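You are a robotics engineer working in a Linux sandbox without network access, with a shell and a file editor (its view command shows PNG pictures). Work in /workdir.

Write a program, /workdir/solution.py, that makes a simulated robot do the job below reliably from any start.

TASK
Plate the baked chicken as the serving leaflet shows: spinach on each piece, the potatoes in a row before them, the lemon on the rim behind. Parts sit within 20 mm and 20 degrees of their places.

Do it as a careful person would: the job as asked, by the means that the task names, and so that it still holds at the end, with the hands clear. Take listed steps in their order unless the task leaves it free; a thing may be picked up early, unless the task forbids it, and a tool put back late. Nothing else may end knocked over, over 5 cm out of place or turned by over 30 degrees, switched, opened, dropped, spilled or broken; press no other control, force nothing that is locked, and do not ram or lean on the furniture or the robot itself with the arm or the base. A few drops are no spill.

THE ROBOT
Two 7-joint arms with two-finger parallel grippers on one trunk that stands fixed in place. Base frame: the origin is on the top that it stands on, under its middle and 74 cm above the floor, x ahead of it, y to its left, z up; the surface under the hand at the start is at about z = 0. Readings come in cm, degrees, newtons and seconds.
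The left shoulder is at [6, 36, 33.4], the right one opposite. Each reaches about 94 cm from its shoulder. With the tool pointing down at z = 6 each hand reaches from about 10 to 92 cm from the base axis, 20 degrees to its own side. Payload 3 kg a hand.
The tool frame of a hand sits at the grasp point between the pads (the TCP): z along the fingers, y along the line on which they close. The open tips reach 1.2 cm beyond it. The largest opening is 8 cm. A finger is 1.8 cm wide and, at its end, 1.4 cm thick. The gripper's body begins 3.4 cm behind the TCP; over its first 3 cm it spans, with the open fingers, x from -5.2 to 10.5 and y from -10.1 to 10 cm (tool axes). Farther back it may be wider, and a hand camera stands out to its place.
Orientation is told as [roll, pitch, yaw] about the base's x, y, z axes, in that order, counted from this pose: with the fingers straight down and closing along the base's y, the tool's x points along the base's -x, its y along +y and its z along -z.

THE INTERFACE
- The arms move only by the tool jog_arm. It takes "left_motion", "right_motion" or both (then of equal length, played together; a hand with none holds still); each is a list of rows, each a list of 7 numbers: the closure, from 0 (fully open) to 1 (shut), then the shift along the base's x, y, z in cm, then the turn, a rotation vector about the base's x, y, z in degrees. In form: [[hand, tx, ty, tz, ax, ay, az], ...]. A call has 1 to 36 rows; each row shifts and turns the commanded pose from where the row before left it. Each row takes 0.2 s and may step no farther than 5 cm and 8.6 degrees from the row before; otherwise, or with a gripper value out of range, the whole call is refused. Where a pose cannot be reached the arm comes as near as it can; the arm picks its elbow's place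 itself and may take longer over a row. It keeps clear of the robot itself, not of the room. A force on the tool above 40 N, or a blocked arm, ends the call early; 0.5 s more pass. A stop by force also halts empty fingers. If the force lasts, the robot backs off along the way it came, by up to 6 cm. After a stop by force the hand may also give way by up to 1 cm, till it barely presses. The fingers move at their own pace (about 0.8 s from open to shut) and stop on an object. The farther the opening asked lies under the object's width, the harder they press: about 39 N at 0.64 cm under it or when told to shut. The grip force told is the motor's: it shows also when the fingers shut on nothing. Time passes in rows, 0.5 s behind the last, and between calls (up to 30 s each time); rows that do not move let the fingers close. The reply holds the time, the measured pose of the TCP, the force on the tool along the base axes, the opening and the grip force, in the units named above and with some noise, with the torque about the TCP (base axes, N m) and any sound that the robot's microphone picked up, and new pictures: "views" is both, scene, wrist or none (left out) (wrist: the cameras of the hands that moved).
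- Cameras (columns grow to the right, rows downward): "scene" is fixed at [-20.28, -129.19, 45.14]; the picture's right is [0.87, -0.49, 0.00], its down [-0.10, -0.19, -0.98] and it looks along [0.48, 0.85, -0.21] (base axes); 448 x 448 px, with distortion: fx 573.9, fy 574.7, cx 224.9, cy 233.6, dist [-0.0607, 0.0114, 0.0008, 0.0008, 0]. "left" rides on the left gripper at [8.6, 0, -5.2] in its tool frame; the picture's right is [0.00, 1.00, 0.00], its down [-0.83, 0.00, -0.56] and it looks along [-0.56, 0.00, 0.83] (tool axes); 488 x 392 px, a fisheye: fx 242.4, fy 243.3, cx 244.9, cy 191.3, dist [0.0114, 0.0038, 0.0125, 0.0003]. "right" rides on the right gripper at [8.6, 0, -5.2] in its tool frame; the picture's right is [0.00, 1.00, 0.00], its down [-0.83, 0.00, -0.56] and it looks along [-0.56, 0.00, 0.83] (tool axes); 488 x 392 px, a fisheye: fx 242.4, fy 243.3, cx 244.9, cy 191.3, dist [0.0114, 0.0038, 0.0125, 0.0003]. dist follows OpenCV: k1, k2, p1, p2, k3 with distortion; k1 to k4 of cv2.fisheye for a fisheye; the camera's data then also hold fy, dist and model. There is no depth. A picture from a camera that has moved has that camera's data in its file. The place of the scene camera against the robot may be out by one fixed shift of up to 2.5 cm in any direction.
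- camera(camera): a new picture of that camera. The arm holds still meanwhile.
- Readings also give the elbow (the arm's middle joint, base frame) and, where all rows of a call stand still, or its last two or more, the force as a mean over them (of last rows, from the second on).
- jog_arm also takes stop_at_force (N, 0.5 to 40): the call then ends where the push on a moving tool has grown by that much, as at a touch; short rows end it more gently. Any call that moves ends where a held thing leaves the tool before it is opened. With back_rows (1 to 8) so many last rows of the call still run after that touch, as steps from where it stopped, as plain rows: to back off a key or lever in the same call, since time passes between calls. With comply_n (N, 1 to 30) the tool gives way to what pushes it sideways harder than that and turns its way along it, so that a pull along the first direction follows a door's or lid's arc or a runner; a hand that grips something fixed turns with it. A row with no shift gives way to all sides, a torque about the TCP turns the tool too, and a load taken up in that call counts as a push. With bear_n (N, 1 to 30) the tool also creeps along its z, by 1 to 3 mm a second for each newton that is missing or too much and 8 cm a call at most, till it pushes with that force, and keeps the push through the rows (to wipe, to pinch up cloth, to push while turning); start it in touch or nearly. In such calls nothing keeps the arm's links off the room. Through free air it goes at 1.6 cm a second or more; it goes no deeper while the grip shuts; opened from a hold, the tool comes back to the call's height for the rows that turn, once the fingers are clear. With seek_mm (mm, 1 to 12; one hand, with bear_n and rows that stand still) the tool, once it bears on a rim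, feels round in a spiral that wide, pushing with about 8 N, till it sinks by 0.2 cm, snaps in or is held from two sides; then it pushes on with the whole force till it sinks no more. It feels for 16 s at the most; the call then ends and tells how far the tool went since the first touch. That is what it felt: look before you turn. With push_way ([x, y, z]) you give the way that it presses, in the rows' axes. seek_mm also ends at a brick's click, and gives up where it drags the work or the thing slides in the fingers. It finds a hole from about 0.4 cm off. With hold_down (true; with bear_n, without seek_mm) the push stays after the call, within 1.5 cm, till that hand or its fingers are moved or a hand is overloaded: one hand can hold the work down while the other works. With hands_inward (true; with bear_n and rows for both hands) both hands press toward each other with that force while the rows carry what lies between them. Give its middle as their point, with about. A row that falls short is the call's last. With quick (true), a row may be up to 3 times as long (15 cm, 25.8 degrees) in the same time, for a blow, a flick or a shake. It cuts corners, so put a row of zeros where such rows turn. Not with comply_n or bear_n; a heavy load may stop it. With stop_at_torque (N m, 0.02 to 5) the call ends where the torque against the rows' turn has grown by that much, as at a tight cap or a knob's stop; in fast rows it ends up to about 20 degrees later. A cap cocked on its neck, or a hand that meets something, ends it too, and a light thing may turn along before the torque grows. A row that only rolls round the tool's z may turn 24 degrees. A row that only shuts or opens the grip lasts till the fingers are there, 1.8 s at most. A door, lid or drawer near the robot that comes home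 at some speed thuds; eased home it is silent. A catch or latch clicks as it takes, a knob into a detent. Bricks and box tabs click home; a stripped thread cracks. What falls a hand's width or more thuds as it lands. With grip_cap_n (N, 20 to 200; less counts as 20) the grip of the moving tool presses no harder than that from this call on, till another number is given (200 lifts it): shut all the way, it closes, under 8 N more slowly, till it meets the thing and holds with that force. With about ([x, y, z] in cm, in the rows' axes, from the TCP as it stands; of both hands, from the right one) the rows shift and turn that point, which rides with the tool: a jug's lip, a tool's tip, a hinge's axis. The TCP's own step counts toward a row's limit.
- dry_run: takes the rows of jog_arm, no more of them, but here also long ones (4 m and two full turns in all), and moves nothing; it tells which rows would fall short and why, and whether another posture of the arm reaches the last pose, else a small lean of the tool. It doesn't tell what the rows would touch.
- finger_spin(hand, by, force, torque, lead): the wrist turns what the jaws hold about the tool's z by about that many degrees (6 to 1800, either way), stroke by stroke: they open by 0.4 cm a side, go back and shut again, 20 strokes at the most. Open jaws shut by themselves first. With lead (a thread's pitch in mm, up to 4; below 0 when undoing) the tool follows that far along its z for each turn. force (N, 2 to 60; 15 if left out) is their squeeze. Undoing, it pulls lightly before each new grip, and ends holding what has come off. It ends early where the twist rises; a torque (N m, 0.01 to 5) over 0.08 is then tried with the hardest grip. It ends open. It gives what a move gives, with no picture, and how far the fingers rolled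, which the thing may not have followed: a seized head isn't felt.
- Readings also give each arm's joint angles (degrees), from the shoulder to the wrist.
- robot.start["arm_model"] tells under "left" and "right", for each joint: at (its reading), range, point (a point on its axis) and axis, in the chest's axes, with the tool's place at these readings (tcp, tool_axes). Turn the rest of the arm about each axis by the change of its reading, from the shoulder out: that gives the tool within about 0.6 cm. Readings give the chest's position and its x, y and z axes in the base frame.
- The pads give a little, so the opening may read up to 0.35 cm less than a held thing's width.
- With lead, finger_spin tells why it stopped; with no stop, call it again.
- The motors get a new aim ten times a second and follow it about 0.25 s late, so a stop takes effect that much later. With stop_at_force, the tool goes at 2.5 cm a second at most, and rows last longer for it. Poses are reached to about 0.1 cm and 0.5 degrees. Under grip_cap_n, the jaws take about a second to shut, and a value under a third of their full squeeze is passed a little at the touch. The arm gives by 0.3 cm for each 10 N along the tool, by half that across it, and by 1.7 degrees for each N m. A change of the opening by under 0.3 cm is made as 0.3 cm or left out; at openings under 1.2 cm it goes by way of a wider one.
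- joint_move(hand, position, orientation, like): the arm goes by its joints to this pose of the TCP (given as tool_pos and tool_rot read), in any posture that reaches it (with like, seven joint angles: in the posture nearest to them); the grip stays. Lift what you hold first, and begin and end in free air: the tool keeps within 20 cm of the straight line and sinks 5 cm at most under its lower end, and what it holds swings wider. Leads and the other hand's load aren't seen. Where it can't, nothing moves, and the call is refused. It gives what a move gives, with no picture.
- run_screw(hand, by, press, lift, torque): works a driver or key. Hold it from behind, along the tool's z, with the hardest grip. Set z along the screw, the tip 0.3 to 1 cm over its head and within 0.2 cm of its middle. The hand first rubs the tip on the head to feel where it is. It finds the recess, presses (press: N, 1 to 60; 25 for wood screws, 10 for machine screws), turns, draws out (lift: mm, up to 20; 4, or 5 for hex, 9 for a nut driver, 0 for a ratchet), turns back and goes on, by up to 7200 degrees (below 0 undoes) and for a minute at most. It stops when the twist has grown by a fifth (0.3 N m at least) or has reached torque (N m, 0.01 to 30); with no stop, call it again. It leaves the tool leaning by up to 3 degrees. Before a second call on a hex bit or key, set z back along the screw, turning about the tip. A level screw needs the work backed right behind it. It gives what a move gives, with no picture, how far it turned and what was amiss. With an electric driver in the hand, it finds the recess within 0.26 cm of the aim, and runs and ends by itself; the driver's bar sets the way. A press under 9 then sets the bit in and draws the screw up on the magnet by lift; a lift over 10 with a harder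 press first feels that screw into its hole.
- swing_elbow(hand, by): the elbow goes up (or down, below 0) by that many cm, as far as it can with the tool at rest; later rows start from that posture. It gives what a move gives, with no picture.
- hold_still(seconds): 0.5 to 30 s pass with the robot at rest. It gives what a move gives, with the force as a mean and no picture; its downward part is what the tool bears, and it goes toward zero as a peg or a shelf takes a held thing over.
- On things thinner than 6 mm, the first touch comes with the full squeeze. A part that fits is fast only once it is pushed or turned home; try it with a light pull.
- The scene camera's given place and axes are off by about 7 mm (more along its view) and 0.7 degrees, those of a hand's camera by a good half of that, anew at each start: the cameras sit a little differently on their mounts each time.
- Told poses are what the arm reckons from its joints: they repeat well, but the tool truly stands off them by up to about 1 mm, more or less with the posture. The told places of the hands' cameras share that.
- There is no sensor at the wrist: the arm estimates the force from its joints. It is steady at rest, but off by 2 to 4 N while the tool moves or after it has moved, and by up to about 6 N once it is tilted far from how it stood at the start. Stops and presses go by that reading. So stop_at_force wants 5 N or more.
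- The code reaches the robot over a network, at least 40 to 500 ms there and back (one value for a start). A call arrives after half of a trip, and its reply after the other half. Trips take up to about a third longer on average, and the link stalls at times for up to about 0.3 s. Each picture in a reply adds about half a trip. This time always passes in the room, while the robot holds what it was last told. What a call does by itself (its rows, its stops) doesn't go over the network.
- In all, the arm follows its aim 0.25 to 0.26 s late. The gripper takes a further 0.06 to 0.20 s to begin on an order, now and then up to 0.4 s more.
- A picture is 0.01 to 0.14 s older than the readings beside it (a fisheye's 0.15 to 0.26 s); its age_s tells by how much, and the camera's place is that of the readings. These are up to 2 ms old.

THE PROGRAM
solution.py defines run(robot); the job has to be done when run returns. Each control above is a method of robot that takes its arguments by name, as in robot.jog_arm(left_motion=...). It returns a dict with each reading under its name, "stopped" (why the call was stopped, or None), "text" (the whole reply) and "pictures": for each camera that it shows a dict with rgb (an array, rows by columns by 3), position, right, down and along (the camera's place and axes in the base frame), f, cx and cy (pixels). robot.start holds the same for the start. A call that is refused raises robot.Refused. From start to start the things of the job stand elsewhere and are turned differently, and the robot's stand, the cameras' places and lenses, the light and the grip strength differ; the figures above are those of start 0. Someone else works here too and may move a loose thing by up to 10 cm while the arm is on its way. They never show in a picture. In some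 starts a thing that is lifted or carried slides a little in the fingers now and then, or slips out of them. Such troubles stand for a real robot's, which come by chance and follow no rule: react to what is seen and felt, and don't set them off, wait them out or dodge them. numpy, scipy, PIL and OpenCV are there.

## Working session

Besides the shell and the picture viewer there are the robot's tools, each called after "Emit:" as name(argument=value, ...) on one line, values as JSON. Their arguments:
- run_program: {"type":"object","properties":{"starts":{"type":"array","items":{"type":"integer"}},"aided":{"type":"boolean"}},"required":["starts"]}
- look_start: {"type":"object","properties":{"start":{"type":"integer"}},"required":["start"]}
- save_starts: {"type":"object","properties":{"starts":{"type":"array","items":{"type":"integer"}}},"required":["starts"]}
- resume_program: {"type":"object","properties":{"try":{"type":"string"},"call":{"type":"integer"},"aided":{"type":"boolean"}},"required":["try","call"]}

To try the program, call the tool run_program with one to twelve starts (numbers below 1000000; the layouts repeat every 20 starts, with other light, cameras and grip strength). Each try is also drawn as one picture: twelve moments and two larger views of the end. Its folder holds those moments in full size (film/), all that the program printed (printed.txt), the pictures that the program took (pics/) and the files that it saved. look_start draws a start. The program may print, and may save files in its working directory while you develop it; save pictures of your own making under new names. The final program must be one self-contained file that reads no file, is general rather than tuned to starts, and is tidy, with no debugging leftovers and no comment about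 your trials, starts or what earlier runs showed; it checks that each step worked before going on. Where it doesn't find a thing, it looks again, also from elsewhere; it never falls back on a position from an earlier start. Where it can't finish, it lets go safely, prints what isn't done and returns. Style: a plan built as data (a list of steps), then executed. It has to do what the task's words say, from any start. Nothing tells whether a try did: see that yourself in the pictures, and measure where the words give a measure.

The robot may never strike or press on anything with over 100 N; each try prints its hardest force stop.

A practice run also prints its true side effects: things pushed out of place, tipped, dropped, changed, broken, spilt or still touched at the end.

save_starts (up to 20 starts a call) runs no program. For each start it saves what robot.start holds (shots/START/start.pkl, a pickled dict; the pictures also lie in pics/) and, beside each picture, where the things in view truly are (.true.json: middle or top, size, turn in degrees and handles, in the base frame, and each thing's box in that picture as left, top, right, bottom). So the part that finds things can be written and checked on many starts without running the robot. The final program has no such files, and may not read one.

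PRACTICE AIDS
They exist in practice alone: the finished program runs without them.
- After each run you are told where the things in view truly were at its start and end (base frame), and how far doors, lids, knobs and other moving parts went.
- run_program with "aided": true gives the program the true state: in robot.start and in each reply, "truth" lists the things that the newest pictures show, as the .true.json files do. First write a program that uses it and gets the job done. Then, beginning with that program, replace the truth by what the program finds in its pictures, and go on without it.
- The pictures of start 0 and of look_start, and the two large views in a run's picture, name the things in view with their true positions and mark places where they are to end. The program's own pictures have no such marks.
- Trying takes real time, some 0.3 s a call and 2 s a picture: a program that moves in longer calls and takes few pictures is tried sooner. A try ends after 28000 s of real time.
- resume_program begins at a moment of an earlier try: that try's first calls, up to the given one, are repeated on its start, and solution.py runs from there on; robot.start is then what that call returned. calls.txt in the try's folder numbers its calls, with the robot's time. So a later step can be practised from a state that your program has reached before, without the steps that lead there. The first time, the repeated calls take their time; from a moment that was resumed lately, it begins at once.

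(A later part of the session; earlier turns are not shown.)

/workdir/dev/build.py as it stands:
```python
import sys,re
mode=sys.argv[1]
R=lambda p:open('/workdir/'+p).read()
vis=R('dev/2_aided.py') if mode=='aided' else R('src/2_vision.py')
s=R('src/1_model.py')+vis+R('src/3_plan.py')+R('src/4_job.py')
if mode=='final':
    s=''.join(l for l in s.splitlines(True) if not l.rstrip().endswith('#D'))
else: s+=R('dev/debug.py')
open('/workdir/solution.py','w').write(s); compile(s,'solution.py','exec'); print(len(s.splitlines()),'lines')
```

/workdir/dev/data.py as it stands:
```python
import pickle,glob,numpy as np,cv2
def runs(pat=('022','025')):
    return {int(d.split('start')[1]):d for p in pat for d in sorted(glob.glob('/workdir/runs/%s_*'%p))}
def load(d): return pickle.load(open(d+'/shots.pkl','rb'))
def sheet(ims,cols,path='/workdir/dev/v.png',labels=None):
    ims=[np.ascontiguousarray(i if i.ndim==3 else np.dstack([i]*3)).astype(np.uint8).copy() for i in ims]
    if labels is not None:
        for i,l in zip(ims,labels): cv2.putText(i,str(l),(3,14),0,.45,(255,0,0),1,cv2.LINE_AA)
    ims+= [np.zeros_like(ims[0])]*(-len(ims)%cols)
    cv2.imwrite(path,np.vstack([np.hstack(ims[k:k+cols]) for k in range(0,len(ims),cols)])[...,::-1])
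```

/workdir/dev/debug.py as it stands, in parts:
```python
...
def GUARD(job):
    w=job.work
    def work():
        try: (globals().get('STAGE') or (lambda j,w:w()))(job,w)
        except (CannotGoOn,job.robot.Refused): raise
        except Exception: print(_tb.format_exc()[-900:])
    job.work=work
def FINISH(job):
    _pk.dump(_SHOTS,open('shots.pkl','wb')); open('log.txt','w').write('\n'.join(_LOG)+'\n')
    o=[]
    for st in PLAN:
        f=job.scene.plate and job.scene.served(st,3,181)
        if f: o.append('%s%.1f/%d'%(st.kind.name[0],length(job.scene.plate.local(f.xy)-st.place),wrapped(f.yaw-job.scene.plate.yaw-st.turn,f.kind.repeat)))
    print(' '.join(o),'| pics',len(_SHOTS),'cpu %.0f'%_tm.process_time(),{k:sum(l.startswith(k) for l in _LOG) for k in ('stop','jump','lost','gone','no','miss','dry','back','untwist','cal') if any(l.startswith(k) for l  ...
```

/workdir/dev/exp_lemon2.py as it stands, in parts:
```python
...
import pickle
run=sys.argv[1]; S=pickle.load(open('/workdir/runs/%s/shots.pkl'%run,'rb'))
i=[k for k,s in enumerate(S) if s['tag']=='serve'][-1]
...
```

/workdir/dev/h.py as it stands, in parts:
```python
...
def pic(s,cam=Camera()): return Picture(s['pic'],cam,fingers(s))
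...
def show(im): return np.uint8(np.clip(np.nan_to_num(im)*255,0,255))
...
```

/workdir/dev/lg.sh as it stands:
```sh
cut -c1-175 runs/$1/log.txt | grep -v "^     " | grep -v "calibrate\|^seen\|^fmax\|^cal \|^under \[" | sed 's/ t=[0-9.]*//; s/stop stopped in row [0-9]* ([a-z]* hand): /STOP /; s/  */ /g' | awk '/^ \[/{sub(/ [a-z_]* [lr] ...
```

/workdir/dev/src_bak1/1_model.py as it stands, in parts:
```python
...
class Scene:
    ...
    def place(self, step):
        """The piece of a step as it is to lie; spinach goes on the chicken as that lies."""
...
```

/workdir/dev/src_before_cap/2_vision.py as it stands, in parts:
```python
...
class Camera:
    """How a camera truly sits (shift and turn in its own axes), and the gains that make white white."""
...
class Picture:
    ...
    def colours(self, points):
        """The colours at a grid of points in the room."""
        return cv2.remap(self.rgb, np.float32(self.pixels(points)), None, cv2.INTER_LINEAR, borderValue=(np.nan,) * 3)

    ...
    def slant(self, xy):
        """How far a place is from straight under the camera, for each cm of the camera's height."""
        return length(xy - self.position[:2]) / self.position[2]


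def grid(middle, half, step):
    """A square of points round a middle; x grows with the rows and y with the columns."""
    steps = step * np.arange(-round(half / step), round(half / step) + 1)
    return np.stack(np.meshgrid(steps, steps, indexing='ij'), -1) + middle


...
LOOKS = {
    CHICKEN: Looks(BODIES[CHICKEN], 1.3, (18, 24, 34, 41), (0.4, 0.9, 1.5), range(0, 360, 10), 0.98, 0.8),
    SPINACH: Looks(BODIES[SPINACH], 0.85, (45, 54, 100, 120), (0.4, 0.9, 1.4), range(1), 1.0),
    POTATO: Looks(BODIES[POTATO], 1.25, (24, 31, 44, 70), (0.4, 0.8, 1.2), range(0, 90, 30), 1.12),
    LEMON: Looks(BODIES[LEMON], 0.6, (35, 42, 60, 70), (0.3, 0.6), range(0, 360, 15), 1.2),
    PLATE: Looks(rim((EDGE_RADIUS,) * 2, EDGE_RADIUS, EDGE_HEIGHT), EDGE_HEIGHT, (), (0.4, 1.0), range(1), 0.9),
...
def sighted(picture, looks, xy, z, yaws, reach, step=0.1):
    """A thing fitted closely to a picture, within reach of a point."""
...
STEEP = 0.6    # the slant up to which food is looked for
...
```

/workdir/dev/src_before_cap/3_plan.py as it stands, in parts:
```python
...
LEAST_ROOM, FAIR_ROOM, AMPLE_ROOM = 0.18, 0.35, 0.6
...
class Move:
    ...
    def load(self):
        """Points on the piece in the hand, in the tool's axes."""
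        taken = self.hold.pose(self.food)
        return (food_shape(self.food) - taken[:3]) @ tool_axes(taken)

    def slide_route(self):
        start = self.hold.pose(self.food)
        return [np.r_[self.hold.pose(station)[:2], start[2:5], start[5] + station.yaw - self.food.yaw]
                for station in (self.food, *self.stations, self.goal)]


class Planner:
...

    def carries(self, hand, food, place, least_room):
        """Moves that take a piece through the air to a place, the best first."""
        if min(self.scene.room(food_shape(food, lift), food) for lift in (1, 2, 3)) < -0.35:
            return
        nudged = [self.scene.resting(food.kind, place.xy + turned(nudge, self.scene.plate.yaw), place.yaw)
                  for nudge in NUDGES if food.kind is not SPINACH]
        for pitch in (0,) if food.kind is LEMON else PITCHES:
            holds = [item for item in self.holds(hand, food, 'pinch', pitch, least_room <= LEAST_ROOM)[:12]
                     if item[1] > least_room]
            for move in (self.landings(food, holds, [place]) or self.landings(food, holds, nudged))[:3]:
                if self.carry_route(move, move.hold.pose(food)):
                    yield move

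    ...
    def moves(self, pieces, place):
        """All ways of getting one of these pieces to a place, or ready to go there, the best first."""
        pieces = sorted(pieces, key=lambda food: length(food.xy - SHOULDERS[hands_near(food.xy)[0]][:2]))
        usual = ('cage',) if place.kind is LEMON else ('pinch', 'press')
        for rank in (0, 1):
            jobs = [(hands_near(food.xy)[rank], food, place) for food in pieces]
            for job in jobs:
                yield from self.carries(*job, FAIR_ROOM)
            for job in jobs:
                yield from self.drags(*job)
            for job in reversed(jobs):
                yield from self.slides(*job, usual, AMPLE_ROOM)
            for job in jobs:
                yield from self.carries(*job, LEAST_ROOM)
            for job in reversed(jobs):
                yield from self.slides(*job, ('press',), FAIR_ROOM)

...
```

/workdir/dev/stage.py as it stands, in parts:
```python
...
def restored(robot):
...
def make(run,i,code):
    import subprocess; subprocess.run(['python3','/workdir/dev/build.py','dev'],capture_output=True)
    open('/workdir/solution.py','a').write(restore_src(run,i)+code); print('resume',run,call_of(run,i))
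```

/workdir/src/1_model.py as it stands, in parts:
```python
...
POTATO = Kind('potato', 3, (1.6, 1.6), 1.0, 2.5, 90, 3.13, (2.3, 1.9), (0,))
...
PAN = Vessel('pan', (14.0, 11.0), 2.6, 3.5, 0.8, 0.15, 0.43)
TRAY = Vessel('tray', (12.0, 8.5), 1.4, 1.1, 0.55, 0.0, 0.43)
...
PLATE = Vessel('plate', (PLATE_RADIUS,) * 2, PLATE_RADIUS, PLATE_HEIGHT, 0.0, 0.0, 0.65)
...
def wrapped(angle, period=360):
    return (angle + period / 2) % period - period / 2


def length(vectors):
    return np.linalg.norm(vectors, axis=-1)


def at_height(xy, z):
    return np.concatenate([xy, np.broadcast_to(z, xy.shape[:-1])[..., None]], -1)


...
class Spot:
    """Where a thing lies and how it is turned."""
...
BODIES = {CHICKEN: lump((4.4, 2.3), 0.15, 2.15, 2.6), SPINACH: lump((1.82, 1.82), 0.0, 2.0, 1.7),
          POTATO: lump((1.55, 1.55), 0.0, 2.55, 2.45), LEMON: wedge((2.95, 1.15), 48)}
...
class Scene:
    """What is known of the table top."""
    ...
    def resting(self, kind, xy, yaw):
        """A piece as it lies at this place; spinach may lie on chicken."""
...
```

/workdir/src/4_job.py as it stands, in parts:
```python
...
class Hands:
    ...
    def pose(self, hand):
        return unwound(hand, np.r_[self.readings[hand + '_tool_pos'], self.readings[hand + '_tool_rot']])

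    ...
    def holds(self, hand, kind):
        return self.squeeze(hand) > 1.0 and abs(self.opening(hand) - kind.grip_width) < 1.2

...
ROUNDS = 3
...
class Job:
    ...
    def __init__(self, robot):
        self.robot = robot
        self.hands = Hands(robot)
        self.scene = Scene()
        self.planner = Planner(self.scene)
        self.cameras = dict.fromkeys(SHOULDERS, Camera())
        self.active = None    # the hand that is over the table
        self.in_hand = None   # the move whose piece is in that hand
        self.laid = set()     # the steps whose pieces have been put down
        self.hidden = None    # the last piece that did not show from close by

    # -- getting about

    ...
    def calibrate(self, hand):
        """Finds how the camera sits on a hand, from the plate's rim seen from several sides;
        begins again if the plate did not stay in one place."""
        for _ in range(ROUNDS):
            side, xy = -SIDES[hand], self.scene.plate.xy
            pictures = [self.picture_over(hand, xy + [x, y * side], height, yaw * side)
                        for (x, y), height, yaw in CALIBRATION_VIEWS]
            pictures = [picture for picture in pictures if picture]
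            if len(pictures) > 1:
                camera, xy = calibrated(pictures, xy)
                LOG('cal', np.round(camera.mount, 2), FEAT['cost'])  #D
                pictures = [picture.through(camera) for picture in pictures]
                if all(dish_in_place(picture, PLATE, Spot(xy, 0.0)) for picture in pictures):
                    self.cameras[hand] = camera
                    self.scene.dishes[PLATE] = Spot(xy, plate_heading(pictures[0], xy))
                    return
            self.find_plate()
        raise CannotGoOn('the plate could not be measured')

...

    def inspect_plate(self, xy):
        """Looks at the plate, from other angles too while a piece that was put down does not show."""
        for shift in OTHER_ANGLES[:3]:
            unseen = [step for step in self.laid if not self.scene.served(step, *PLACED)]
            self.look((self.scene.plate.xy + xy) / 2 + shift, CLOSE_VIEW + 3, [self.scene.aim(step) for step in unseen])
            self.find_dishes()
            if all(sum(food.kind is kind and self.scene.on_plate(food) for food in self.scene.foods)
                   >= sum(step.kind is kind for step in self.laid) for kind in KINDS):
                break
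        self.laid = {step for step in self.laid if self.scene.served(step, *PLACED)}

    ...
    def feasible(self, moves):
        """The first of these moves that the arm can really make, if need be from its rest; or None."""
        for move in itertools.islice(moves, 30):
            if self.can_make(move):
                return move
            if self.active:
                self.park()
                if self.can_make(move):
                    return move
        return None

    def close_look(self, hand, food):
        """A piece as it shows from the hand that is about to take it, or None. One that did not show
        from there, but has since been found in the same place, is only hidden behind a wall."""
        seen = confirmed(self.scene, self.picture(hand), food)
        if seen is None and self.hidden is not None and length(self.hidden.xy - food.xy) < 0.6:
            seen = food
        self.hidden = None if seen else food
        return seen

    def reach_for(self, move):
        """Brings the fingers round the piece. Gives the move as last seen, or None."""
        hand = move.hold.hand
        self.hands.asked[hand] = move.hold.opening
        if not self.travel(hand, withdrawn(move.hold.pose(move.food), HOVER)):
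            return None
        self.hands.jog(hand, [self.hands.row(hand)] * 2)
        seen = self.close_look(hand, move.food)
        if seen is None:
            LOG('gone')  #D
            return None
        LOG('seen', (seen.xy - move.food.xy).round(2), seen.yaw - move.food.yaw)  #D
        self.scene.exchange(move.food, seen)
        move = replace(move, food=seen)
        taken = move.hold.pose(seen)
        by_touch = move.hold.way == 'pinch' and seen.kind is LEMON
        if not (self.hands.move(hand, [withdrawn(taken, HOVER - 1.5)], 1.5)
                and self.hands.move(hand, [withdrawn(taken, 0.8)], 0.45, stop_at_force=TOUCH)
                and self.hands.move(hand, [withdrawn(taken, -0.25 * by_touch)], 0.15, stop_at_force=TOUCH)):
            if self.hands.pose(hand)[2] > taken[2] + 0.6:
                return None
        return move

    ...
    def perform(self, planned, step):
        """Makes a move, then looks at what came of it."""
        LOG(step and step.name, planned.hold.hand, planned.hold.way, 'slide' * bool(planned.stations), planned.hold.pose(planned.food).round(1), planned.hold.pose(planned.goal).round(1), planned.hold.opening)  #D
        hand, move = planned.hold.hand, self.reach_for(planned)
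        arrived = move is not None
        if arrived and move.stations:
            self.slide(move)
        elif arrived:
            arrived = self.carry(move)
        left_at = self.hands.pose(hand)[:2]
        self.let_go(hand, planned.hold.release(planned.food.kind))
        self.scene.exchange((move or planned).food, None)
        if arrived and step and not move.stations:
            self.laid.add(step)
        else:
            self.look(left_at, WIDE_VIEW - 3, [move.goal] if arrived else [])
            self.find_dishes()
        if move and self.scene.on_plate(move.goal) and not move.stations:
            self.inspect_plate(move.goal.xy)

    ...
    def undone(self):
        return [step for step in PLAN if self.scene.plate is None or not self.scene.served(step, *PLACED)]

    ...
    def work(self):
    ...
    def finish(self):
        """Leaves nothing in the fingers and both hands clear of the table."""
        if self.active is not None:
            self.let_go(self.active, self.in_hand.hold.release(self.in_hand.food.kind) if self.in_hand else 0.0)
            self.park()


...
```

View /workdir/dev/v.png

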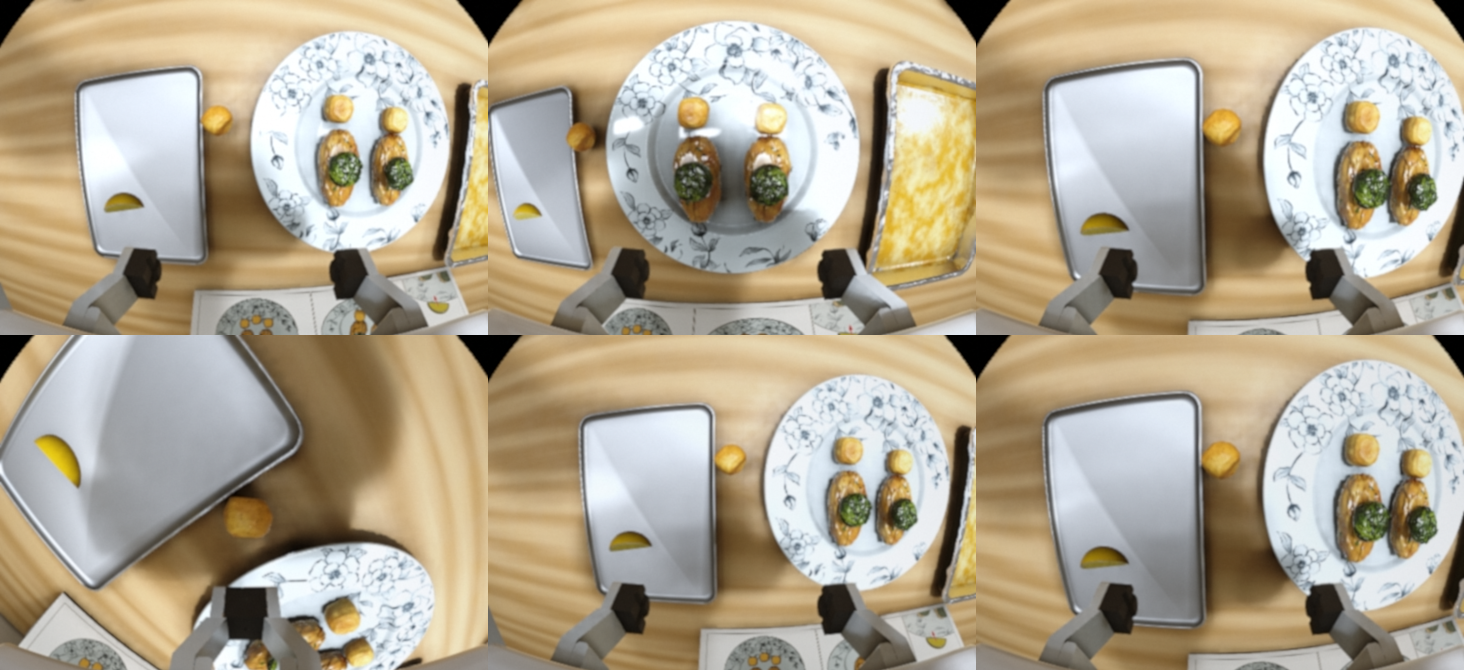

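```bash
cd /workdir && python3 - <<'E'
def rep(a,b):
    global s
    assert s.count(a)==1,(s.count(a),a); s=s.replace(a,b)
p='src/3_plan.py'; s=open(p).read()
rep('''    def carries(self, hand, food, place, least_room):
''','''    def carries(self, hand, food, place, least_room, askew=False):
''')
rep('''            holds = [item for item in self.holds(hand, food, 'pinch', pitch, least_room <= LEAST_ROOM)[:12]
                     if item[1] > least_room]
''','''            holds = [item for item in self.holds(hand, food, 'pinch', pitch, askew)[:12] if item[1] > least_room]
''')
rep('''            for job in jobs:
                yield from self.carries(*job, FAIR_ROOM)
''','''            for askew, job in itertools.product((False, True) if place.kind is POTATO else (False,), jobs):
                yield from self.carries(*job, FAIR_ROOM, askew)
''')
rep("yield from self.carries(*job, LEAST_ROOM)","yield from self.carries(*job, LEAST_ROOM, askew=True)")
rep('''    def slide_route(self):
''','''    def repeats(self, other):
        """Whether it goes about the same piece, still in the same place, in much the same way."""
        return (self.hold.way == other.hold.way and bool(self.stations) == bool(other.stations)
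                and length(self.food.xy - other.food.xy) < 0.7
                and (self.hold.way != 'pinch' or abs(wrapped(self.hold.pose(self.food)[5] - other.hold.pose(other.food)[5])) < 20))

    def slide_route(self):
''')
open(p,'w').write(s)
p='src/4_job.py'; s=open(p).read()
rep("""        self.hidden = None    # the last piece that did not show from close by
""","""        self.hidden = None    # the last piece that did not show from close by
        self.tried = []       # the moves of this round
""")
rep('''        """The first of these moves that the arm can really make, if need be from its rest; or None."""
        for move in itertools.islice(moves, 30):
''','''        """The first of these moves that has not failed over and over and that the arm can really make,
        if need be from its rest; or None."""
        fresh = (move for move in moves if sum(map(move.repeats, self.tried)) < 3)
        for move in itertools.islice(fresh, 30):
''')
rep('''            if self.hands.pose(hand)[2] > taken[2] + 0.6:
''','''            if self.hands.pose(hand)[2] > taken[2] + (1.2 if move.hold.way == 'press' else 0.6):
''')
rep('''        hand, move = planned.hold.hand, self.reach_for(planned)
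''','''        self.tried.append(planned)
        hand, move = planned.hold.hand, self.reach_for(planned)
''')
rep('''        for _ in range(ROUNDS):
            for step in self.undone():
''','''        for _ in range(ROUNDS):
            self.tried = []
            for step in self.undone():
''')
open(p,'w').write(s)
E
cat > dev/cont.py <<'E'
import sys; sys.path.insert(0,'/workdir/dev')
from stage import make
make(sys.argv[1],int(sys.argv[2]),'''
def run(robot):
    job=restored(robot); job.begin=job.survey=lambda:None; GUARD(job)
    job.work(); job.finish(); print([s.name for s in job.undone()]); FINISH(job)
''')
E
python3 dev/cont.py 051_start88 51
```

```text
resume 051_start88 261
```

Emit:
resume_program(try="051_start88", call=261)

```text
start 88: the program ran to its end; ended at 456 s after 51 calls; force stops 0; side effects: none; picture: runs/052_start88/film.png
truly, at the start (base frame, cm): flowered serving plate middle [34.2, -0.6, 1.1], turned -91.0 degrees; baked chicken piece middle [32.3, 30.7, 1.7], turned -7.0 degrees; creamed spinach clump middle [43.5, 30.5, 1.3], turned -90.0 degrees; baked chicken piece middle [32.3, 22.3, 1.7], turned 7.0 degrees; creamed spinach clump middle [47.9, 19.6, 1.3], turned 112.0 degrees; roast potato middle [30.5, -24.2, 1.7], turned -90.0 degrees; roast potato middle [31.2, -31.4, 1.7], turned 133.0 degrees; roast potato middle [36.3, -26.0, 1.7], turned 12.0 degrees; lemon wedge middle [41.3, -30.2, 1.3], turned 98.0 degrees; serving leaflet middle [63.1, -0.3, 13.3], turned -89.0 degrees; steel tray middle [37.5, -27.7, 0.6], turned -90.0 degrees; small foil-lined pan middle [37.3, 26.5, 1.8], turned -90.0 degrees
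truly, at the end (base frame, cm): flowered serving plate middle [34.2, -0.6, 1.1], turned -91.0 degrees; baked chicken piece middle [36.8, 2.9, 2.0], turned -1.0 degrees; creamed spinach clump middle [36.6, -4.2, 4.2], turned -92.0 degrees; baked chicken piece middle [36.9, -4.1, 2.0], turned 1.0 degrees; creamed spinach clump middle [36.8, 2.7, 4.2], turned 113.0 degrees; roast potato middle [30.3, -4.4, 1.9], turned -95.0 degrees; roast potato middle [30.9, 3.0, 1.9], turned -97.0 degrees; roast potato middle [29.4, -1.1, 2.2], turned 4.0 degrees; lemon wedge middle [44.6, -0.7, 2.9], turned -91.0 degrees
[]
c0.5/3 c0.6/0 s0.6/0 s0.5/0 p0.5/-5 p0.2/0 p0.7/0 l0.3/0 | pics 9 cpu 6 {'stop': 1}
```

```bash
cd /workdir && bash dev/lg.sh 052_start88 | cut -c1-200 | head -30
```

```text
 [0]
middle potato right pinch [ 31.9 -17.5 2.3 0. 20. 85. ] [ 28.9 -1. 3.2 0. 20. 119. ] 4.1000000000000005 [1] | pinch 2.88 3.08/9.9 [2] | put 3.08/9.4 [3] [4]
lemon right pinch [ 41.4 -30.2 1.6 -0. 0. -81. ] [44.5 -0.8 3.2 -6.4 0. 89. ] 3.8 [5]
STOP the force on the tool changed by as muc [ 41.2 -30.1 1.6 0. -0.1 -81. ] | pinch 2.06 2.28/7.8 [6] | put 2.24/7.1 [7] [8]
```

```bash
cd /workdir && cat > dev/tip.py <<'E'
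exec(open('/workdir/dev/h.py').read())
import glob
B=BODIES[POTATO]; TB=np.c_[B[:,2]-1.225,B[:,1],B[:,0]+1.55]
FL=LOOKS[POTATO]; TL=replace(FL,body=TB,depths=(0.4,0.8,1.1))
def scene_of(s):
    sc=Scene(); D=s['dishes']; sc.dishes={d:Spot(*D[d.name]) for d in (PLATE,PAN,TRAY) if d.name in D}; return sc
out=[]
for run in sorted(glob.glob('runs/05[012]_*')):
    S=pickle.load(open(run+'/shots.pkl','rb'))
    for i,s in enumerate(S[:-1][:62]):
        if s['tag'] not in('serve','inspect_plate','close_look','perform'): continue
        P=None; sc=scene_of(s)
        for k,xy,yaw in (s if s['tag']=='close_look' else S[i+1])['foods']:
            if k!='potato': continue
            P=P or pic(s,Camera(*s['cam']))
            if P.slant(xy)>(0.9 if s['tag']=='close_look' else STEEP): continue
            f=sc.resting(POTATO,xy,yaw)
            a=sighted(P,FL,f.xy,f.z,np.arange(-45,45,5.),0.8); b=sighted(P,TL,f.xy,f.z,np.arange(-90,90,5.),0.8)
            if a.shown<.65 or max(a.score,b.score)<.92: continue
            tip='88' in run and (length(xy-[31.8,-17.5])<1.5 or ('052' in run and length(xy-[29.4,-1.1])<1.5))
            out.append((tip,s['tag'],b.fit-a.fit,a.fit,b.fit,P.slant(xy),run[5:],i,b.yaw,a.score,b.score))
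pickle.dump(out,open('dev/tip.pkl','wb'))
for tip in (0,1):
    for tag in ('serve','inspect_plate','close_look','perform'):
        v=np.array([o[2] for o in out if o[0]==tip and o[1]==tag])
        if len(v): print(tip,tag,len(v),np.percentile(v,[0,5,50,95,99,100]))
print([(o[6],o[7],round(o[2],2),round(o[5],2)) for o in out if not o[0] and o[2]>0])
print([(o[7],round(o[2],2),o[8]) for o in out if o[0]])
E
time python3 dev/tip.py
```

```text
0 serve 90 [-0.85 -0.8  -0.62 -0.24 -0.16 -0.16]
0 inspect_plate 126 [-0.79 -0.73 -0.46 -0.15 -0.06 -0.04]
0 close_look 69 [-0.94 -0.82 -0.38 -0.03  0.06  0.13]
0 perform 8 [-0.69 -0.68 -0.33 -0.27 -0.27 -0.27]
1 serve 5 [-0.38 -0.38 -0.37 -0.29 -0.28 -0.27]
1 inspect_plate 2 [-0.18 -0.18 -0.13 -0.08 -0.08 -0.08]
1 close_look 5 [-0.06  0.01  0.29  0.34  0.34  0.34]
1 perform 4 [-0.36 -0.36 -0.32 -0.25 -0.25 -0.24]
[('050_start76', 31, np.float32(0.03), np.float64(0.74)), ('051_start88', 44, np.float32(0.13), np.float64(0.78))]
[(49, np.float32(-0.24), np.float64(30.0)), (51, np.float32(-0.38), np.float64(30.0)), (52, np.float32(0.32), np.float64(55.0)), (53, np.float32(-0.32), np.float64(45.0)), (54, np.float32(-0.37), np.float64(30.0)), (55, np.float32(0.29), np.float64(55.0)), (56, np.float32(-0.32), np.float64(30.0)), (57, np.float32(-0.27), np.float64(40.0)), (58, np.float32(0.29), np.float64(50.0)), (59, np.float32(-0.36), np.float64(30.0)), (60, np.float32(-0.37), np.float64(40.0)), (61, np.float32(0.34), np.float64(55.0)), (0, np.float32(-0.35), np.float64(30.0)), (1, np.float32(-0.06), np.float64(65.0)), (3, np.float32(-0.18), np.float64(75.0)), (7, np.float32(-0.08), np.float64(20.0))]
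real	0m26.058s
user	0m25.721s
sys	0m0.308s
```

```bash
cd /workdir && python3 - <<'E'
exec(open('/workdir/dev/h.py').read())
ims=[]
for run,i,xy in (('051_start88',51,(31.8,-17.5)),('051_start88',52,(31.8,-17.5)),('052_start88',1,(31.8,-17.5)),('052_start88',3,(30,-1)),('052_start88',8,(30,-1))):
    s=pickle.load(open('runs/%s/shots.pkl'%run,'rb'))[i]; P=pic(s,Camera(*s['cam']))
    h=6 if xy[0]==30 else 3
    ims.append(cv2.resize(show(P.colours(at_height(grid(np.array(xy,float),h,h/150),2.0))),(300,300))); print(P.position)
cv2.imwrite('dev/v.png',np.hstack(ims)[...,::-1])
E
```

```text
[ 32.18 -17.57  22.43]
[ 28.42 -22.54  16.72]
[ 31.6  -21.41  16.28]
[31.95 -0.79 25.37]
[37.15 -0.67 25.53]
```

View /workdir/dev/v.png

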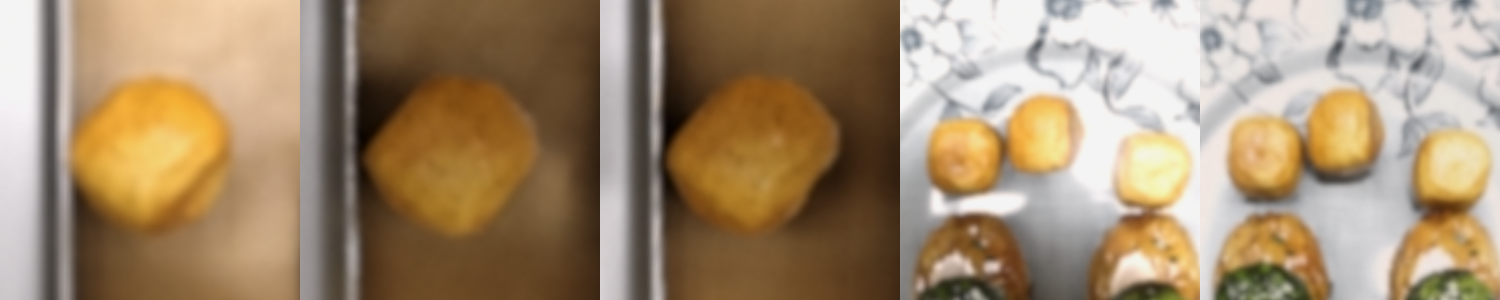

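```bash
cd /workdir && python3 dev/build.py dev
```

```text
1507 lines
```

Emit:
run_program(starts=[90,91,92,93,94,95,96,97,98,99,100,101])

```text
start 90: the program ran to its end; ended at 544 s after 299 calls; force stops 1, the hardest at 40 N; side effects: none; picture: runs/053_start90/film.png
truly, at the start (base frame, cm): flowered serving plate middle [28.6, 4.0, 1.1], turned -88.0 degrees; baked chicken piece middle [26.8, 33.9, 1.7], turned 179.0 degrees; creamed spinach clump middle [39.2, 31.7, 1.3], turned -102.0 degrees; baked chicken piece middle [27.3, 27.3, 1.7], turned 7.0 degrees; creamed spinach clump middle [36.2, 26.5, 1.3], turned 87.0 degrees; roast potato middle [24.8, -21.8, 1.7], turned -87.0 degrees; roast potato middle [26.1, -27.0, 1.7], turned -170.0 degrees; roast potato middle [31.8, -21.9, 1.7], turned -7.0 degrees; lemon wedge middle [40.7, -23.0, 1.3], turned -124.0 degrees; serving leaflet middle [57.3, 3.0, 13.3], turned -90.0 degrees; steel tray middle [32.0, -24.9, 0.6], turned -87.0 degrees; small foil-lined pan middle [32.3, 31.5, 1.8], turned -90.0 degrees
truly, at the end (base frame, cm): flowered serving plate middle [28.6, 4.0, 1.1], turned -88.0 degrees; baked chicken piece middle [31.7, 0.6, 2.0], turned 4.0 degrees; creamed spinach clump middle [30.8, 7.4, 4.1], turned -101.0 degrees; baked chicken piece middle [31.1, 7.5, 2.0], turned 0.0 degrees; creamed spinach clump middle [31.8, 0.5, 4.2], turned 88.0 degrees; roast potato middle [24.8, 0.0, 1.9], turned -5.0 degrees; roast potato middle [24.5, 7.5, 1.9], turned -7.0 degrees; roast potato middle [23.7, 3.8, 1.9], turned 1.0 degrees; lemon wedge middle [38.8, 4.5, 2.9], turned -88.0 degrees
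The dish is plated.
c0.7/0 c0.5/0 s0.8/0 s0.4/0 p0.3/-15 p0.0/-5 p0.3/0 l0.5/0 | pics 57 cpu 30 {'stop': 5, 'lost': 1, 'cal': 2}

start 91: the program ran to its end; ended at 470 s after 280 calls; force stops 0; side effects: none; picture: runs/053_start91/film.png
truly, at the start (base frame, cm): flowered serving plate middle [35.7, -8.6, 1.1], turned -90.0 degrees; baked chicken piece middle [32.3, 25.7, 1.7], turned -7.0 degrees; creamed spinach clump middle [43.0, 27.4, 1.3], turned 38.0 degrees; baked chicken piece middle [32.3, 17.3, 1.7], turned 7.0 degrees; creamed spinach clump middle [41.0, 13.7, 1.3], turned -110.0 degrees; roast potato middle [28.0, -29.0, 1.7], turned 103.0 degrees; roast potato middle [31.9, -36.5, 1.7], turned -50.0 degrees; roast potato middle [36.3, -28.5, 1.7], turned -104.0 degrees; lemon wedge middle [43.2, -31.3, 1.3], turned 164.0 degrees; serving leaflet middle [63.1, -8.3, 13.3], turned -91.0 degrees; steel tray middle [36.4, -33.0, 0.6], turned -90.0 degrees; small foil-lined pan middle [37.3, 21.5, 1.8], turned -90.0 degrees
truly, at the end (base frame, cm): flowered serving plate middle [35.8, -10.1, 1.1], turned -70.0 degrees; baked chicken piece middle [40.0, -12.3, 2.1], turned 20.0 degrees; creamed spinach clump middle [39.7, -12.2, 4.2], turned 59.0 degrees; baked chicken piece middle [37.4, -6.1, 2.0], turned 20.0 degrees; creamed spinach clump middle [37.1, -6.2, 4.2], turned -90.0 degrees; roast potato middle [31.2, -8.3, 1.9], turned -69.0 degrees; roast potato middle [33.6, -14.5, 1.9], turned -74.0 degrees; roast potato middle [31.2, -11.8, 1.9], turned -80.0 degrees; lemon wedge middle [45.3, -7.4, 2.9], turned -74.0 degrees
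The dish is plated.
c0.9/5 c0.5/2 s0.6/-3 s0.6/-3 p0.6/0 p0.7/-3 p0.3/-13 l0.9/-3 | pics 55 cpu 30 {'stop': 2, 'lost': 1, 'cal': 2}

start 92: the program ran to its end; ended at 602 s after 399 calls; force stops 0; side effects: none; picture: runs/053_start92/film.png
truly, at the start (base frame, cm): flowered serving plate middle [34.4, 6.3, 1.1], turned -90.0 degrees; baked chicken piece middle [32.3, 40.7, 1.7], turned -7.0 degrees; creamed spinach clump middle [43.7, 29.2, 1.3], turned 27.0 degrees; baked chicken piece middle [32.3, 32.3, 1.7], turned 7.0 degrees; creamed spinach clump middle [45.9, 48.6, 0.9], turned 69.0 degrees; roast potato middle [30.7, -14.1, 1.7], turned -95.0 degrees; roast potato middle [32.7, -21.2, 1.7], turned -55.0 degrees; roast potato middle [39.0, -13.4, 1.7], turned 167.0 degrees; lemon wedge middle [44.7, -24.0, 1.3], turned 127.0 degrees; serving leaflet middle [63.2, 5.6, 13.3], turned -90.0 degrees; small foil-lined pan middle [37.3, 36.5, 1.8], turned -90.0 degrees; steel tray middle [37.4, -18.1, 0.6], turned -95.0 degrees
truly, at the end (base frame, cm): flowered serving plate middle [34.4, 6.3, 1.1], turned -90.0 degrees; baked chicken piece middle [37.1, 2.8, 2.0], turned 2.0 degrees; creamed spinach clump middle [36.8, 2.5, 4.2], turned 20.0 degrees; baked chicken piece middle [37.2, 9.7, 2.0], turned -2.0 degrees; creamed spinach clump middle [36.7, 9.5, 4.2], turned 68.0 degrees; roast potato middle [30.6, 2.7, 1.9], turned -89.0 degrees; roast potato middle [30.6, 10.0, 1.9], turned -83.0 degrees; roast potato middle [29.2, 6.4, 1.9], turned -178.0 degrees; lemon wedge middle [44.7, 6.4, 2.9], turned -91.0 degrees
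The dish is plated.
c0.6/3 c0.5/-3 s0.9/0 s0.2/0 p0.2/10 p0.4/5 p0.3/5 l0.4/0 | pics 79 cpu 47 {'stop': 3, 'lost': 1, 'gone': 1, 'cal': 2}

start 93: the program ran to its end; ended at 475 s after 287 calls; force stops 0; side effects: none; picture: runs/053_start93/film.png
truly, at the start (base frame, cm): flowered serving plate middle [34.8, 7.0, 1.1], turned -84.0 degrees; baked chicken piece middle [32.3, 40.7, 1.7], turned -7.0 degrees; creamed spinach clump middle [48.2, 39.6, 1.3], turned -126.0 degrees; baked chicken piece middle [32.3, 32.3, 1.7], turned 7.0 degrees; creamed spinach clump middle [43.9, 30.1, 1.3], turned 56.0 degrees; roast potato middle [30.3, -14.5, 1.7], turned -90.0 degrees; roast potato middle [32.8, -21.5, 1.7], turned -50.0 degrees; roast potato middle [37.3, -15.0, 1.7], turned -10.0 degrees; lemon wedge middle [45.5, -13.6, 1.3], turned 63.0 degrees; serving leaflet middle [63.1, 6.7, 13.3], turned -90.0 degrees; small foil-lined pan middle [37.3, 36.5, 1.8], turned -90.0 degrees; steel tray middle [37.3, -18.0, 0.6], turned -90.0 degrees
truly, at the end (base frame, cm): flowered serving plate middle [34.8, 7.0, 1.1], turned -84.0 degrees; baked chicken piece middle [37.1, 10.6, 2.0], turned 4.0 degrees; creamed spinach clump middle [37.0, 10.6, 4.2], turned -129.0 degrees; baked chicken piece middle [37.9, 3.9, 2.0], turned 9.0 degrees; creamed spinach clump middle [37.8, 4.2, 4.2], turned 65.0 degrees; roast potato middle [31.4, 2.7, 1.9], turned -78.0 degrees; roast potato middle [30.5, 10.5, 1.9], turned -85.0 degrees; roast potato middle [29.9, 6.5, 1.9], turned 11.0 degrees; lemon wedge middle [45.1, 8.1, 2.9], turned -84.0 degrees
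The dish is plated.
c0.5/3 c0.4/-3 s0.4/0 s0.5/0 p0.2/-5 p0.2/15 p0.4/10 l0.2/0 | pics 56 cpu 29 {'gone': 1, 'cal': 2}

start 94: the program ran to its end; ended at 448 s after 241 calls; force stops 0; side effects: none; picture: runs/053_start94/film.png
truly, at the start (base frame, cm): flowered serving plate middle [29.4, -5.9, 1.1], turned -94.0 degrees; baked chicken piece middle [27.3, 25.7, 1.7], turned -7.0 degrees; creamed spinach clump middle [41.4, 23.7, 1.3], turned 59.0 degrees; baked chicken piece middle [27.3, 17.3, 1.7], turned 7.0 degrees; creamed spinach clump middle [43.2, 17.0, 1.3], turned -14.0 degrees; roast potato middle [25.3, -29.5, 1.7], turned -90.0 degrees; roast potato middle [27.0, -35.1, 1.7], turned -6.0 degrees; roast potato middle [32.3, -30.0, 1.7], turned -10.0 degrees; lemon wedge middle [38.7, -33.1, 1.3], turned -144.0 degrees; serving leaflet middle [57.3, -7.0, 13.3], turned -90.0 degrees; steel tray middle [32.3, -33.0, 0.6], turned -90.0 degrees; small foil-lined pan middle [32.3, 21.5, 1.8], turned -90.0 degrees
truly, at the end (base frame, cm): flowered serving plate middle [29.4, -5.9, 1.1], turned -94.0 degrees; baked chicken piece middle [31.7, -9.5, 2.0], turned 0.0 degrees; creamed spinach clump middle [31.7, -9.6, 4.1], turned 54.0 degrees; baked chicken piece middle [32.4, -2.6, 2.0], turned -5.0 degrees; creamed spinach clump middle [32.5, -2.7, 4.2], turned -19.0 degrees; roast potato middle [26.1, -2.0, 1.9], turned 79.0 degrees; roast potato middle [25.3, -9.3, 1.9], turned -2.0 degrees; roast potato middle [24.4, -5.5, 1.9], turned 77.0 degrees; lemon wedge middle [39.7, -6.6, 2.9], turned -95.0 degrees
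The dish is plated.
c0.5/6 c0.5/0 s0.6/0 s0.5/0 p0.6/-15 p0.2/0 p0.4/-5 l0.4/0 | pics 48 cpu 24 {'stop': 1, 'cal': 2}

start 95: the program ran to its end; ended at 511 s after 295 calls; force stops 0; side effects: none; picture: runs/053_start95/film.png
truly, at the start (base frame, cm): flowered serving plate middle [30.5, -3.0, 1.1], turned -83.0 degrees; baked chicken piece middle [27.3, 30.7, 1.7], turned -7.0 degrees; creamed spinach clump middle [39.5, 33.4, 1.3], turned 63.0 degrees; baked chicken piece middle [27.3, 22.3, 1.7], turned 7.0 degrees; creamed spinach clump middle [38.4, 18.9, 1.3], turned -109.0 degrees; roast potato middle [23.2, -29.1, 1.7], turned -79.0 degrees; roast potato middle [28.2, -37.2, 1.7], turned -76.0 degrees; roast potato middle [30.2, -28.3, 1.7], turned 1.0 degrees; lemon wedge middle [39.0, -26.5, 1.3], turned 97.0 degrees; serving leaflet middle [57.6, -1.7, 13.3], turned -90.0 degrees; steel tray middle [30.7, -31.3, 0.6], turned -79.0 degrees; small foil-lined pan middle [32.3, 26.5, 1.8], turned -90.0 degrees
truly, at the end (base frame, cm): flowered serving plate middle [30.5, -3.0, 1.1], turned -83.0 degrees; baked chicken piece middle [33.6, -6.0, 2.0], turned 10.0 degrees; creamed spinach clump middle [33.4, -6.0, 4.2], turned 70.0 degrees; baked chicken piece middle [33.1, 0.7, 2.0], turned 7.0 degrees; creamed spinach clump middle [33.0, 0.7, 4.2], turned -97.0 degrees; roast potato middle [26.3, -0.1, 1.9], turned 99.0 degrees; roast potato middle [26.7, -6.7, 1.9], turned -180.0 degrees; roast potato middle [25.2, -3.5, 1.9], turned 88.0 degrees; lemon wedge middle [40.6, -1.4, 2.9], turned -83.0 degrees
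The dish is plated.
c0.6/3 c0.6/0 s0.5/0 s0.5/0 p0.7/0 p0.7/0 p0.1/-10 l0.6/0 | pics 57 cpu 28 {'stop': 4, 'lost': 1, 'gone': 1, 'untwist': 1, 'cal': 2}

start 96: the program ran to its end; ended at 407 s after 257 calls; force stops 0; side effects: none; picture: runs/053_start96/film.png
truly, at the start (base frame, cm): flowered serving plate middle [35.1, -8.5, 1.1], turned -89.0 degrees; baked chicken piece middle [32.3, 25.7, 1.7], turned -7.0 degrees; creamed spinach clump middle [40.4, 27.3, 1.3], turned 87.0 degrees; baked chicken piece middle [32.3, 17.3, 1.7], turned 7.0 degrees; creamed spinach clump middle [44.9, 18.1, 1.3], turned -87.0 degrees; roast potato middle [29.9, -31.8, 1.7], turned -87.0 degrees; roast potato middle [32.8, -38.7, 1.7], turned -47.0 degrees; roast potato middle [37.0, -32.0, 1.7], turned -7.0 degrees; lemon wedge middle [46.3, -35.7, 1.3], turned -57.0 degrees; serving leaflet middle [62.3, -7.0, 13.3], turned -90.0 degrees; steel tray middle [37.1, -35.0, 0.6], turned -87.0 degrees; small foil-lined pan middle [37.3, 21.5, 1.8], turned -90.0 degrees
truly, at the end (base frame, cm): flowered serving plate middle [35.1, -8.5, 1.1], turned -89.0 degrees; baked chicken piece middle [37.8, -11.9, 2.0], turned 4.0 degrees; creamed spinach clump middle [37.4, -11.5, 4.1], turned 90.0 degrees; baked chicken piece middle [37.8, -5.1, 2.0], turned 1.0 degrees; creamed spinach clump middle [37.4, -5.5, 4.1], turned -88.0 degrees; roast potato middle [31.2, -5.0, 1.9], turned 94.0 degrees; roast potato middle [31.2, -12.3, 1.9], turned -86.0 degrees; roast potato middle [29.9, -8.3, 1.9], turned -7.0 degrees; lemon wedge middle [45.3, -8.0, 2.9], turned -89.0 degrees
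The dish is plated.
c0.5/3 c0.4/0 s0.3/0 s0.3/0 p0.3/0 p0.2/0 p0.2/-5 l0.7/-1 | pics 50 cpu 25 {'stop': 1, 'untwist': 1, 'cal': 2}

start 97: the program ran to its end; ended at 535 s after 320 calls; force stops 0; side effects: none; picture: runs/053_start97/film.png
truly, at the start (base frame, cm): flowered serving plate middle [28.0, -1.2, 1.1], turned -98.0 degrees; baked chicken piece middle [27.3, 30.7, 1.7], turned -7.0 degrees; creamed spinach clump middle [35.9, 28.4, 1.3], turned 156.0 degrees; baked chicken piece middle [27.3, 22.3, 1.7], turned 7.0 degrees; creamed spinach clump middle [38.5, 22.5, 1.3], turned -20.0 degrees; roast potato middle [25.6, -26.6, 1.7], turned -93.0 degrees; roast potato middle [27.7, -33.7, 1.7], turned -53.0 degrees; roast potato middle [32.6, -27.5, 1.7], turned -13.0 degrees; lemon wedge middle [39.3, -28.1, 1.3], turned -147.0 degrees; serving leaflet middle [57.3, -2.0, 13.3], turned -90.0 degrees; steel tray middle [32.4, -30.5, 0.6], turned -93.0 degrees
truly, at the end (base frame, cm): flowered serving plate middle [28.0, -1.2, 1.1], turned -98.0 degrees; baked chicken piece middle [30.1, -4.9, 2.0], turned -4.0 degrees; creamed spinach clump middle [29.9, -5.1, 4.1], turned 149.0 degrees; baked chicken piece middle [31.2, 1.8, 2.0], turned -7.0 degrees; creamed spinach clump middle [30.9, 1.6, 4.2], turned -28.0 degrees; roast potato middle [24.0, -4.2, 1.9], turned 90.0 degrees; roast potato middle [24.8, 3.1, 1.9], turned 78.0 degrees; roast potato middle [23.0, -0.2, 1.9], turned -1.0 degrees; lemon wedge middle [38.1, -3.0, 2.9], turned -99.0 degrees
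The dish is plated.
c0.5/6 c0.4/3 s0.6/0 s0.3/0 p0.2/-5 p0.6/9 p0.1/10 l0.6/0 | pics 61 cpu 31 {'stop': 3, 'cal': 2}

start 98: the program ran to its end; ended at 366 s after 237 calls; force stops 0; side effects: none; picture: runs/053_start98/film.png
truly, at the start (base frame, cm): flowered serving plate middle [36.5, 2.6, 1.1], turned -86.0 degrees; baked chicken piece middle [32.3, 35.7, 1.7], turned -7.0 degrees; creamed spinach clump middle [41.2, 32.9, 1.3], turned 1.0 degrees; baked chicken piece middle [32.3, 27.3, 1.7], turned 7.0 degrees; creamed spinach clump middle [42.0, 24.0, 1.3], turned 113.0 degrees; roast potato middle [28.9, -22.8, 1.7], turned -86.0 degrees; roast potato middle [31.9, -29.6, 1.7], turned -46.0 degrees; roast potato middle [35.9, -22.8, 1.7], turned -6.0 degrees; lemon wedge middle [43.6, -23.3, 1.3], turned -138.0 degrees; serving leaflet middle [63.4, 3.2, 13.3], turned -90.0 degrees; small foil-lined pan middle [37.3, 31.5, 1.8], turned -90.0 degrees; steel tray middle [36.1, -25.8, 0.6], turned -86.0 degrees
truly, at the end (base frame, cm): flowered serving plate middle [36.5, 2.6, 1.1], turned -86.0 degrees; baked chicken piece middle [39.3, -0.7, 2.0], turned 6.0 degrees; creamed spinach clump middle [39.0, -0.9, 4.1], turned 5.0 degrees; baked chicken piece middle [39.1, 6.1, 2.0], turned 7.0 degrees; creamed spinach clump middle [39.0, 6.3, 4.2], turned 115.0 degrees; roast potato middle [32.5, 6.0, 1.9], turned -82.0 degrees; roast potato middle [32.8, -1.3, 1.9], turned -82.0 degrees; roast potato middle [31.4, 2.4, 1.9], turned 3.0 degrees; lemon wedge middle [46.6, 3.4, 2.9], turned -86.0 degrees
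The dish is plated.
c0.5/3 c0.5/3 s0.8/0 s0.6/0 p0.3/0 p0.3/1 p0.1/0 l0.7/0 | pics 47 cpu 22 {'stop': 1, 'cal': 2}

start 99: the program ran to its end; ended at 584 s after 352 calls; force stops 1, the hardest at 40 N; side effects: none; picture: runs/053_start99/film.png
truly, at the start (base frame, cm): flowered serving plate middle [35.5, -6.8, 1.1], turned -99.0 degrees; baked chicken piece middle [30.2, 28.9, 1.7], turned 174.0 degrees; creamed spinach clump middle [45.6, 27.3, 1.3], turned -81.0 degrees; baked chicken piece middle [32.3, 17.3, 1.7], turned 7.0 degrees; creamed spinach clump middle [47.7, 14.0, 1.3], turned 149.0 degrees; roast potato middle [31.1, -27.7, 1.7], turned -96.0 degrees; roast potato middle [32.8, -36.5, 1.7], turned -50.0 degrees; roast potato middle [37.3, -30.0, 1.7], turned -10.0 degrees; lemon wedge middle [44.8, -28.0, 1.3], turned 45.0 degrees; serving leaflet middle [62.3, -7.0, 13.3], turned -90.0 degrees; steel tray middle [37.3, -33.0, 0.6], turned -90.0 degrees; small foil-lined pan middle [37.3, 21.5, 1.8], turned -90.0 degrees
truly, at the end (base frame, cm): flowered serving plate middle [35.5, -6.8, 1.1], turned -99.0 degrees; baked chicken piece middle [38.7, -3.7, 2.0], turned -10.0 degrees; creamed spinach clump middle [37.4, -10.6, 4.2], turned -88.0 degrees; baked chicken piece middle [37.5, -10.6, 2.0], turned -9.0 degrees; creamed spinach clump middle [38.4, -3.6, 4.1], turned 136.0 degrees; roast potato middle [32.2, -2.5, 1.9], turned -18.0 degrees; roast potato middle [31.0, -10.0, 1.9], turned -14.0 degrees; roast potato middle [30.5, -5.8, 1.9], turned -14.0 degrees; lemon wedge middle [45.6, -8.4, 2.9], turned -98.0 degrees
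The dish is plated.
c0.5/0 c0.5/0 s0.4/0 s0.7/0 p0.2/-15 p0.0/-10 p0.2/0 l0.6/0 | pics 67 cpu 42 {'stop': 5, 'untwist': 1, 'cal': 2}

start 100: the program ran to its end; ended at 487 s after 272 calls; force stops 0; side effects: none; picture: runs/053_start100/film.png
truly, at the start (base frame, cm): flowered serving plate middle [36.0, 2.1, 1.1], turned -96.0 degrees; baked chicken piece middle [32.3, 35.7, 1.7], turned -7.0 degrees; creamed spinach clump middle [44.6, 33.6, 1.3], turned 95.0 degrees; baked chicken piece middle [32.3, 27.3, 1.7], turned 7.0 degrees; creamed spinach clump middle [47.8, 24.5, 1.3], turned -159.0 degrees; roast potato middle [29.3, -20.7, 1.7], turned -87.0 degrees; roast potato middle [32.2, -27.5, 1.7], turned -47.0 degrees; roast potato middle [35.4, -19.9, 1.7], turned -41.0 degrees; lemon wedge middle [40.2, -30.4, 1.3], turned -169.0 degrees; serving leaflet middle [62.9, 3.4, 13.3], turned -91.0 degrees; small foil-lined pan middle [37.3, 31.5, 1.8], turned -90.0 degrees; steel tray middle [36.4, -23.8, 0.6], turned -87.0 degrees
truly, at the end (base frame, cm): flowered serving plate middle [36.0, 2.1, 1.1], turned -96.0 degrees; baked chicken piece middle [38.4, -1.5, 2.0], turned -3.0 degrees; creamed spinach clump middle [38.1, -1.5, 4.1], turned 92.0 degrees; baked chicken piece middle [38.9, 5.3, 2.0], turned -5.0 degrees; creamed spinach clump middle [38.9, 5.3, 4.2], turned -163.0 degrees; roast potato middle [31.6, -1.4, 1.9], turned -97.0 degrees; roast potato middle [32.7, 6.4, 1.9], turned -88.0 degrees; roast potato middle [30.7, 2.7, 1.9], turned -6.0 degrees; lemon wedge middle [46.2, 1.3, 2.9], turned -95.0 degrees
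The dish is plated.
c0.5/3 c0.5/0 s0.6/0 s0.4/0 p0.3/5 p0.2/0 p0.1/0 l0.5/0 | pics 53 cpu 30 {'stop': 2, 'cal': 2}

start 101: the program ran to its end; ended at 534 s after 293 calls; force stops 1, the hardest at 40 N; side effects: none; picture: runs/053_start101/film.png
truly, at the start (base frame, cm): flowered serving plate middle [36.2, -7.7, 1.1], turned -83.0 degrees; baked chicken piece middle [32.3, 25.7, 1.7], turned -7.0 degrees; creamed spinach clump middle [47.3, 29.4, 1.3], turned -31.0 degrees; baked chicken piece middle [32.9, 15.0, 1.7], turned 178.0 degrees; creamed spinach clump middle [46.0, 19.9, 1.3], turned -62.0 degrees; roast potato middle [30.3, -29.5, 1.7], turned -90.0 degrees; roast potato middle [32.8, -36.5, 1.7], turned -50.0 degrees; roast potato middle [37.3, -30.0, 1.7], turned -10.0 degrees; lemon wedge middle [44.9, -27.8, 1.3], turned -49.0 degrees; serving leaflet middle [62.3, -7.0, 13.3], turned -90.0 degrees; small foil-lined pan middle [37.3, 21.5, 1.8], turned -90.0 degrees; steel tray middle [37.3, -33.0, 0.6], turned -90.0 degrees
truly, at the end (base frame, cm): flowered serving plate middle [36.2, -7.7, 1.1], turned -83.0 degrees; baked chicken piece middle [39.2, -10.8, 2.0], turned 8.0 degrees; creamed spinach clump middle [38.4, -3.8, 4.2], turned -24.0 degrees; baked chicken piece middle [38.5, -4.0, 2.0], turned 7.0 degrees; creamed spinach clump middle [39.1, -10.9, 4.2], turned -56.0 degrees; roast potato middle [31.9, -4.4, 1.9], turned 101.0 degrees; roast potato middle [32.8, -11.9, 1.9], turned -79.0 degrees; roast potato middle [31.0, -8.0, 1.9], turned -3.0 degrees; lemon wedge middle [46.4, -6.3, 2.9], turned -84.0 degrees
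The dish is plated.
c0.5/3 c0.5/3 s0.5/0 s0.7/0 p0.3/-5 p0.2/10 p0.3/-10 l0.5/0 | pics 56 cpu 40 {'stop': 3, 'untwist': 2, 'cal': 2}
```

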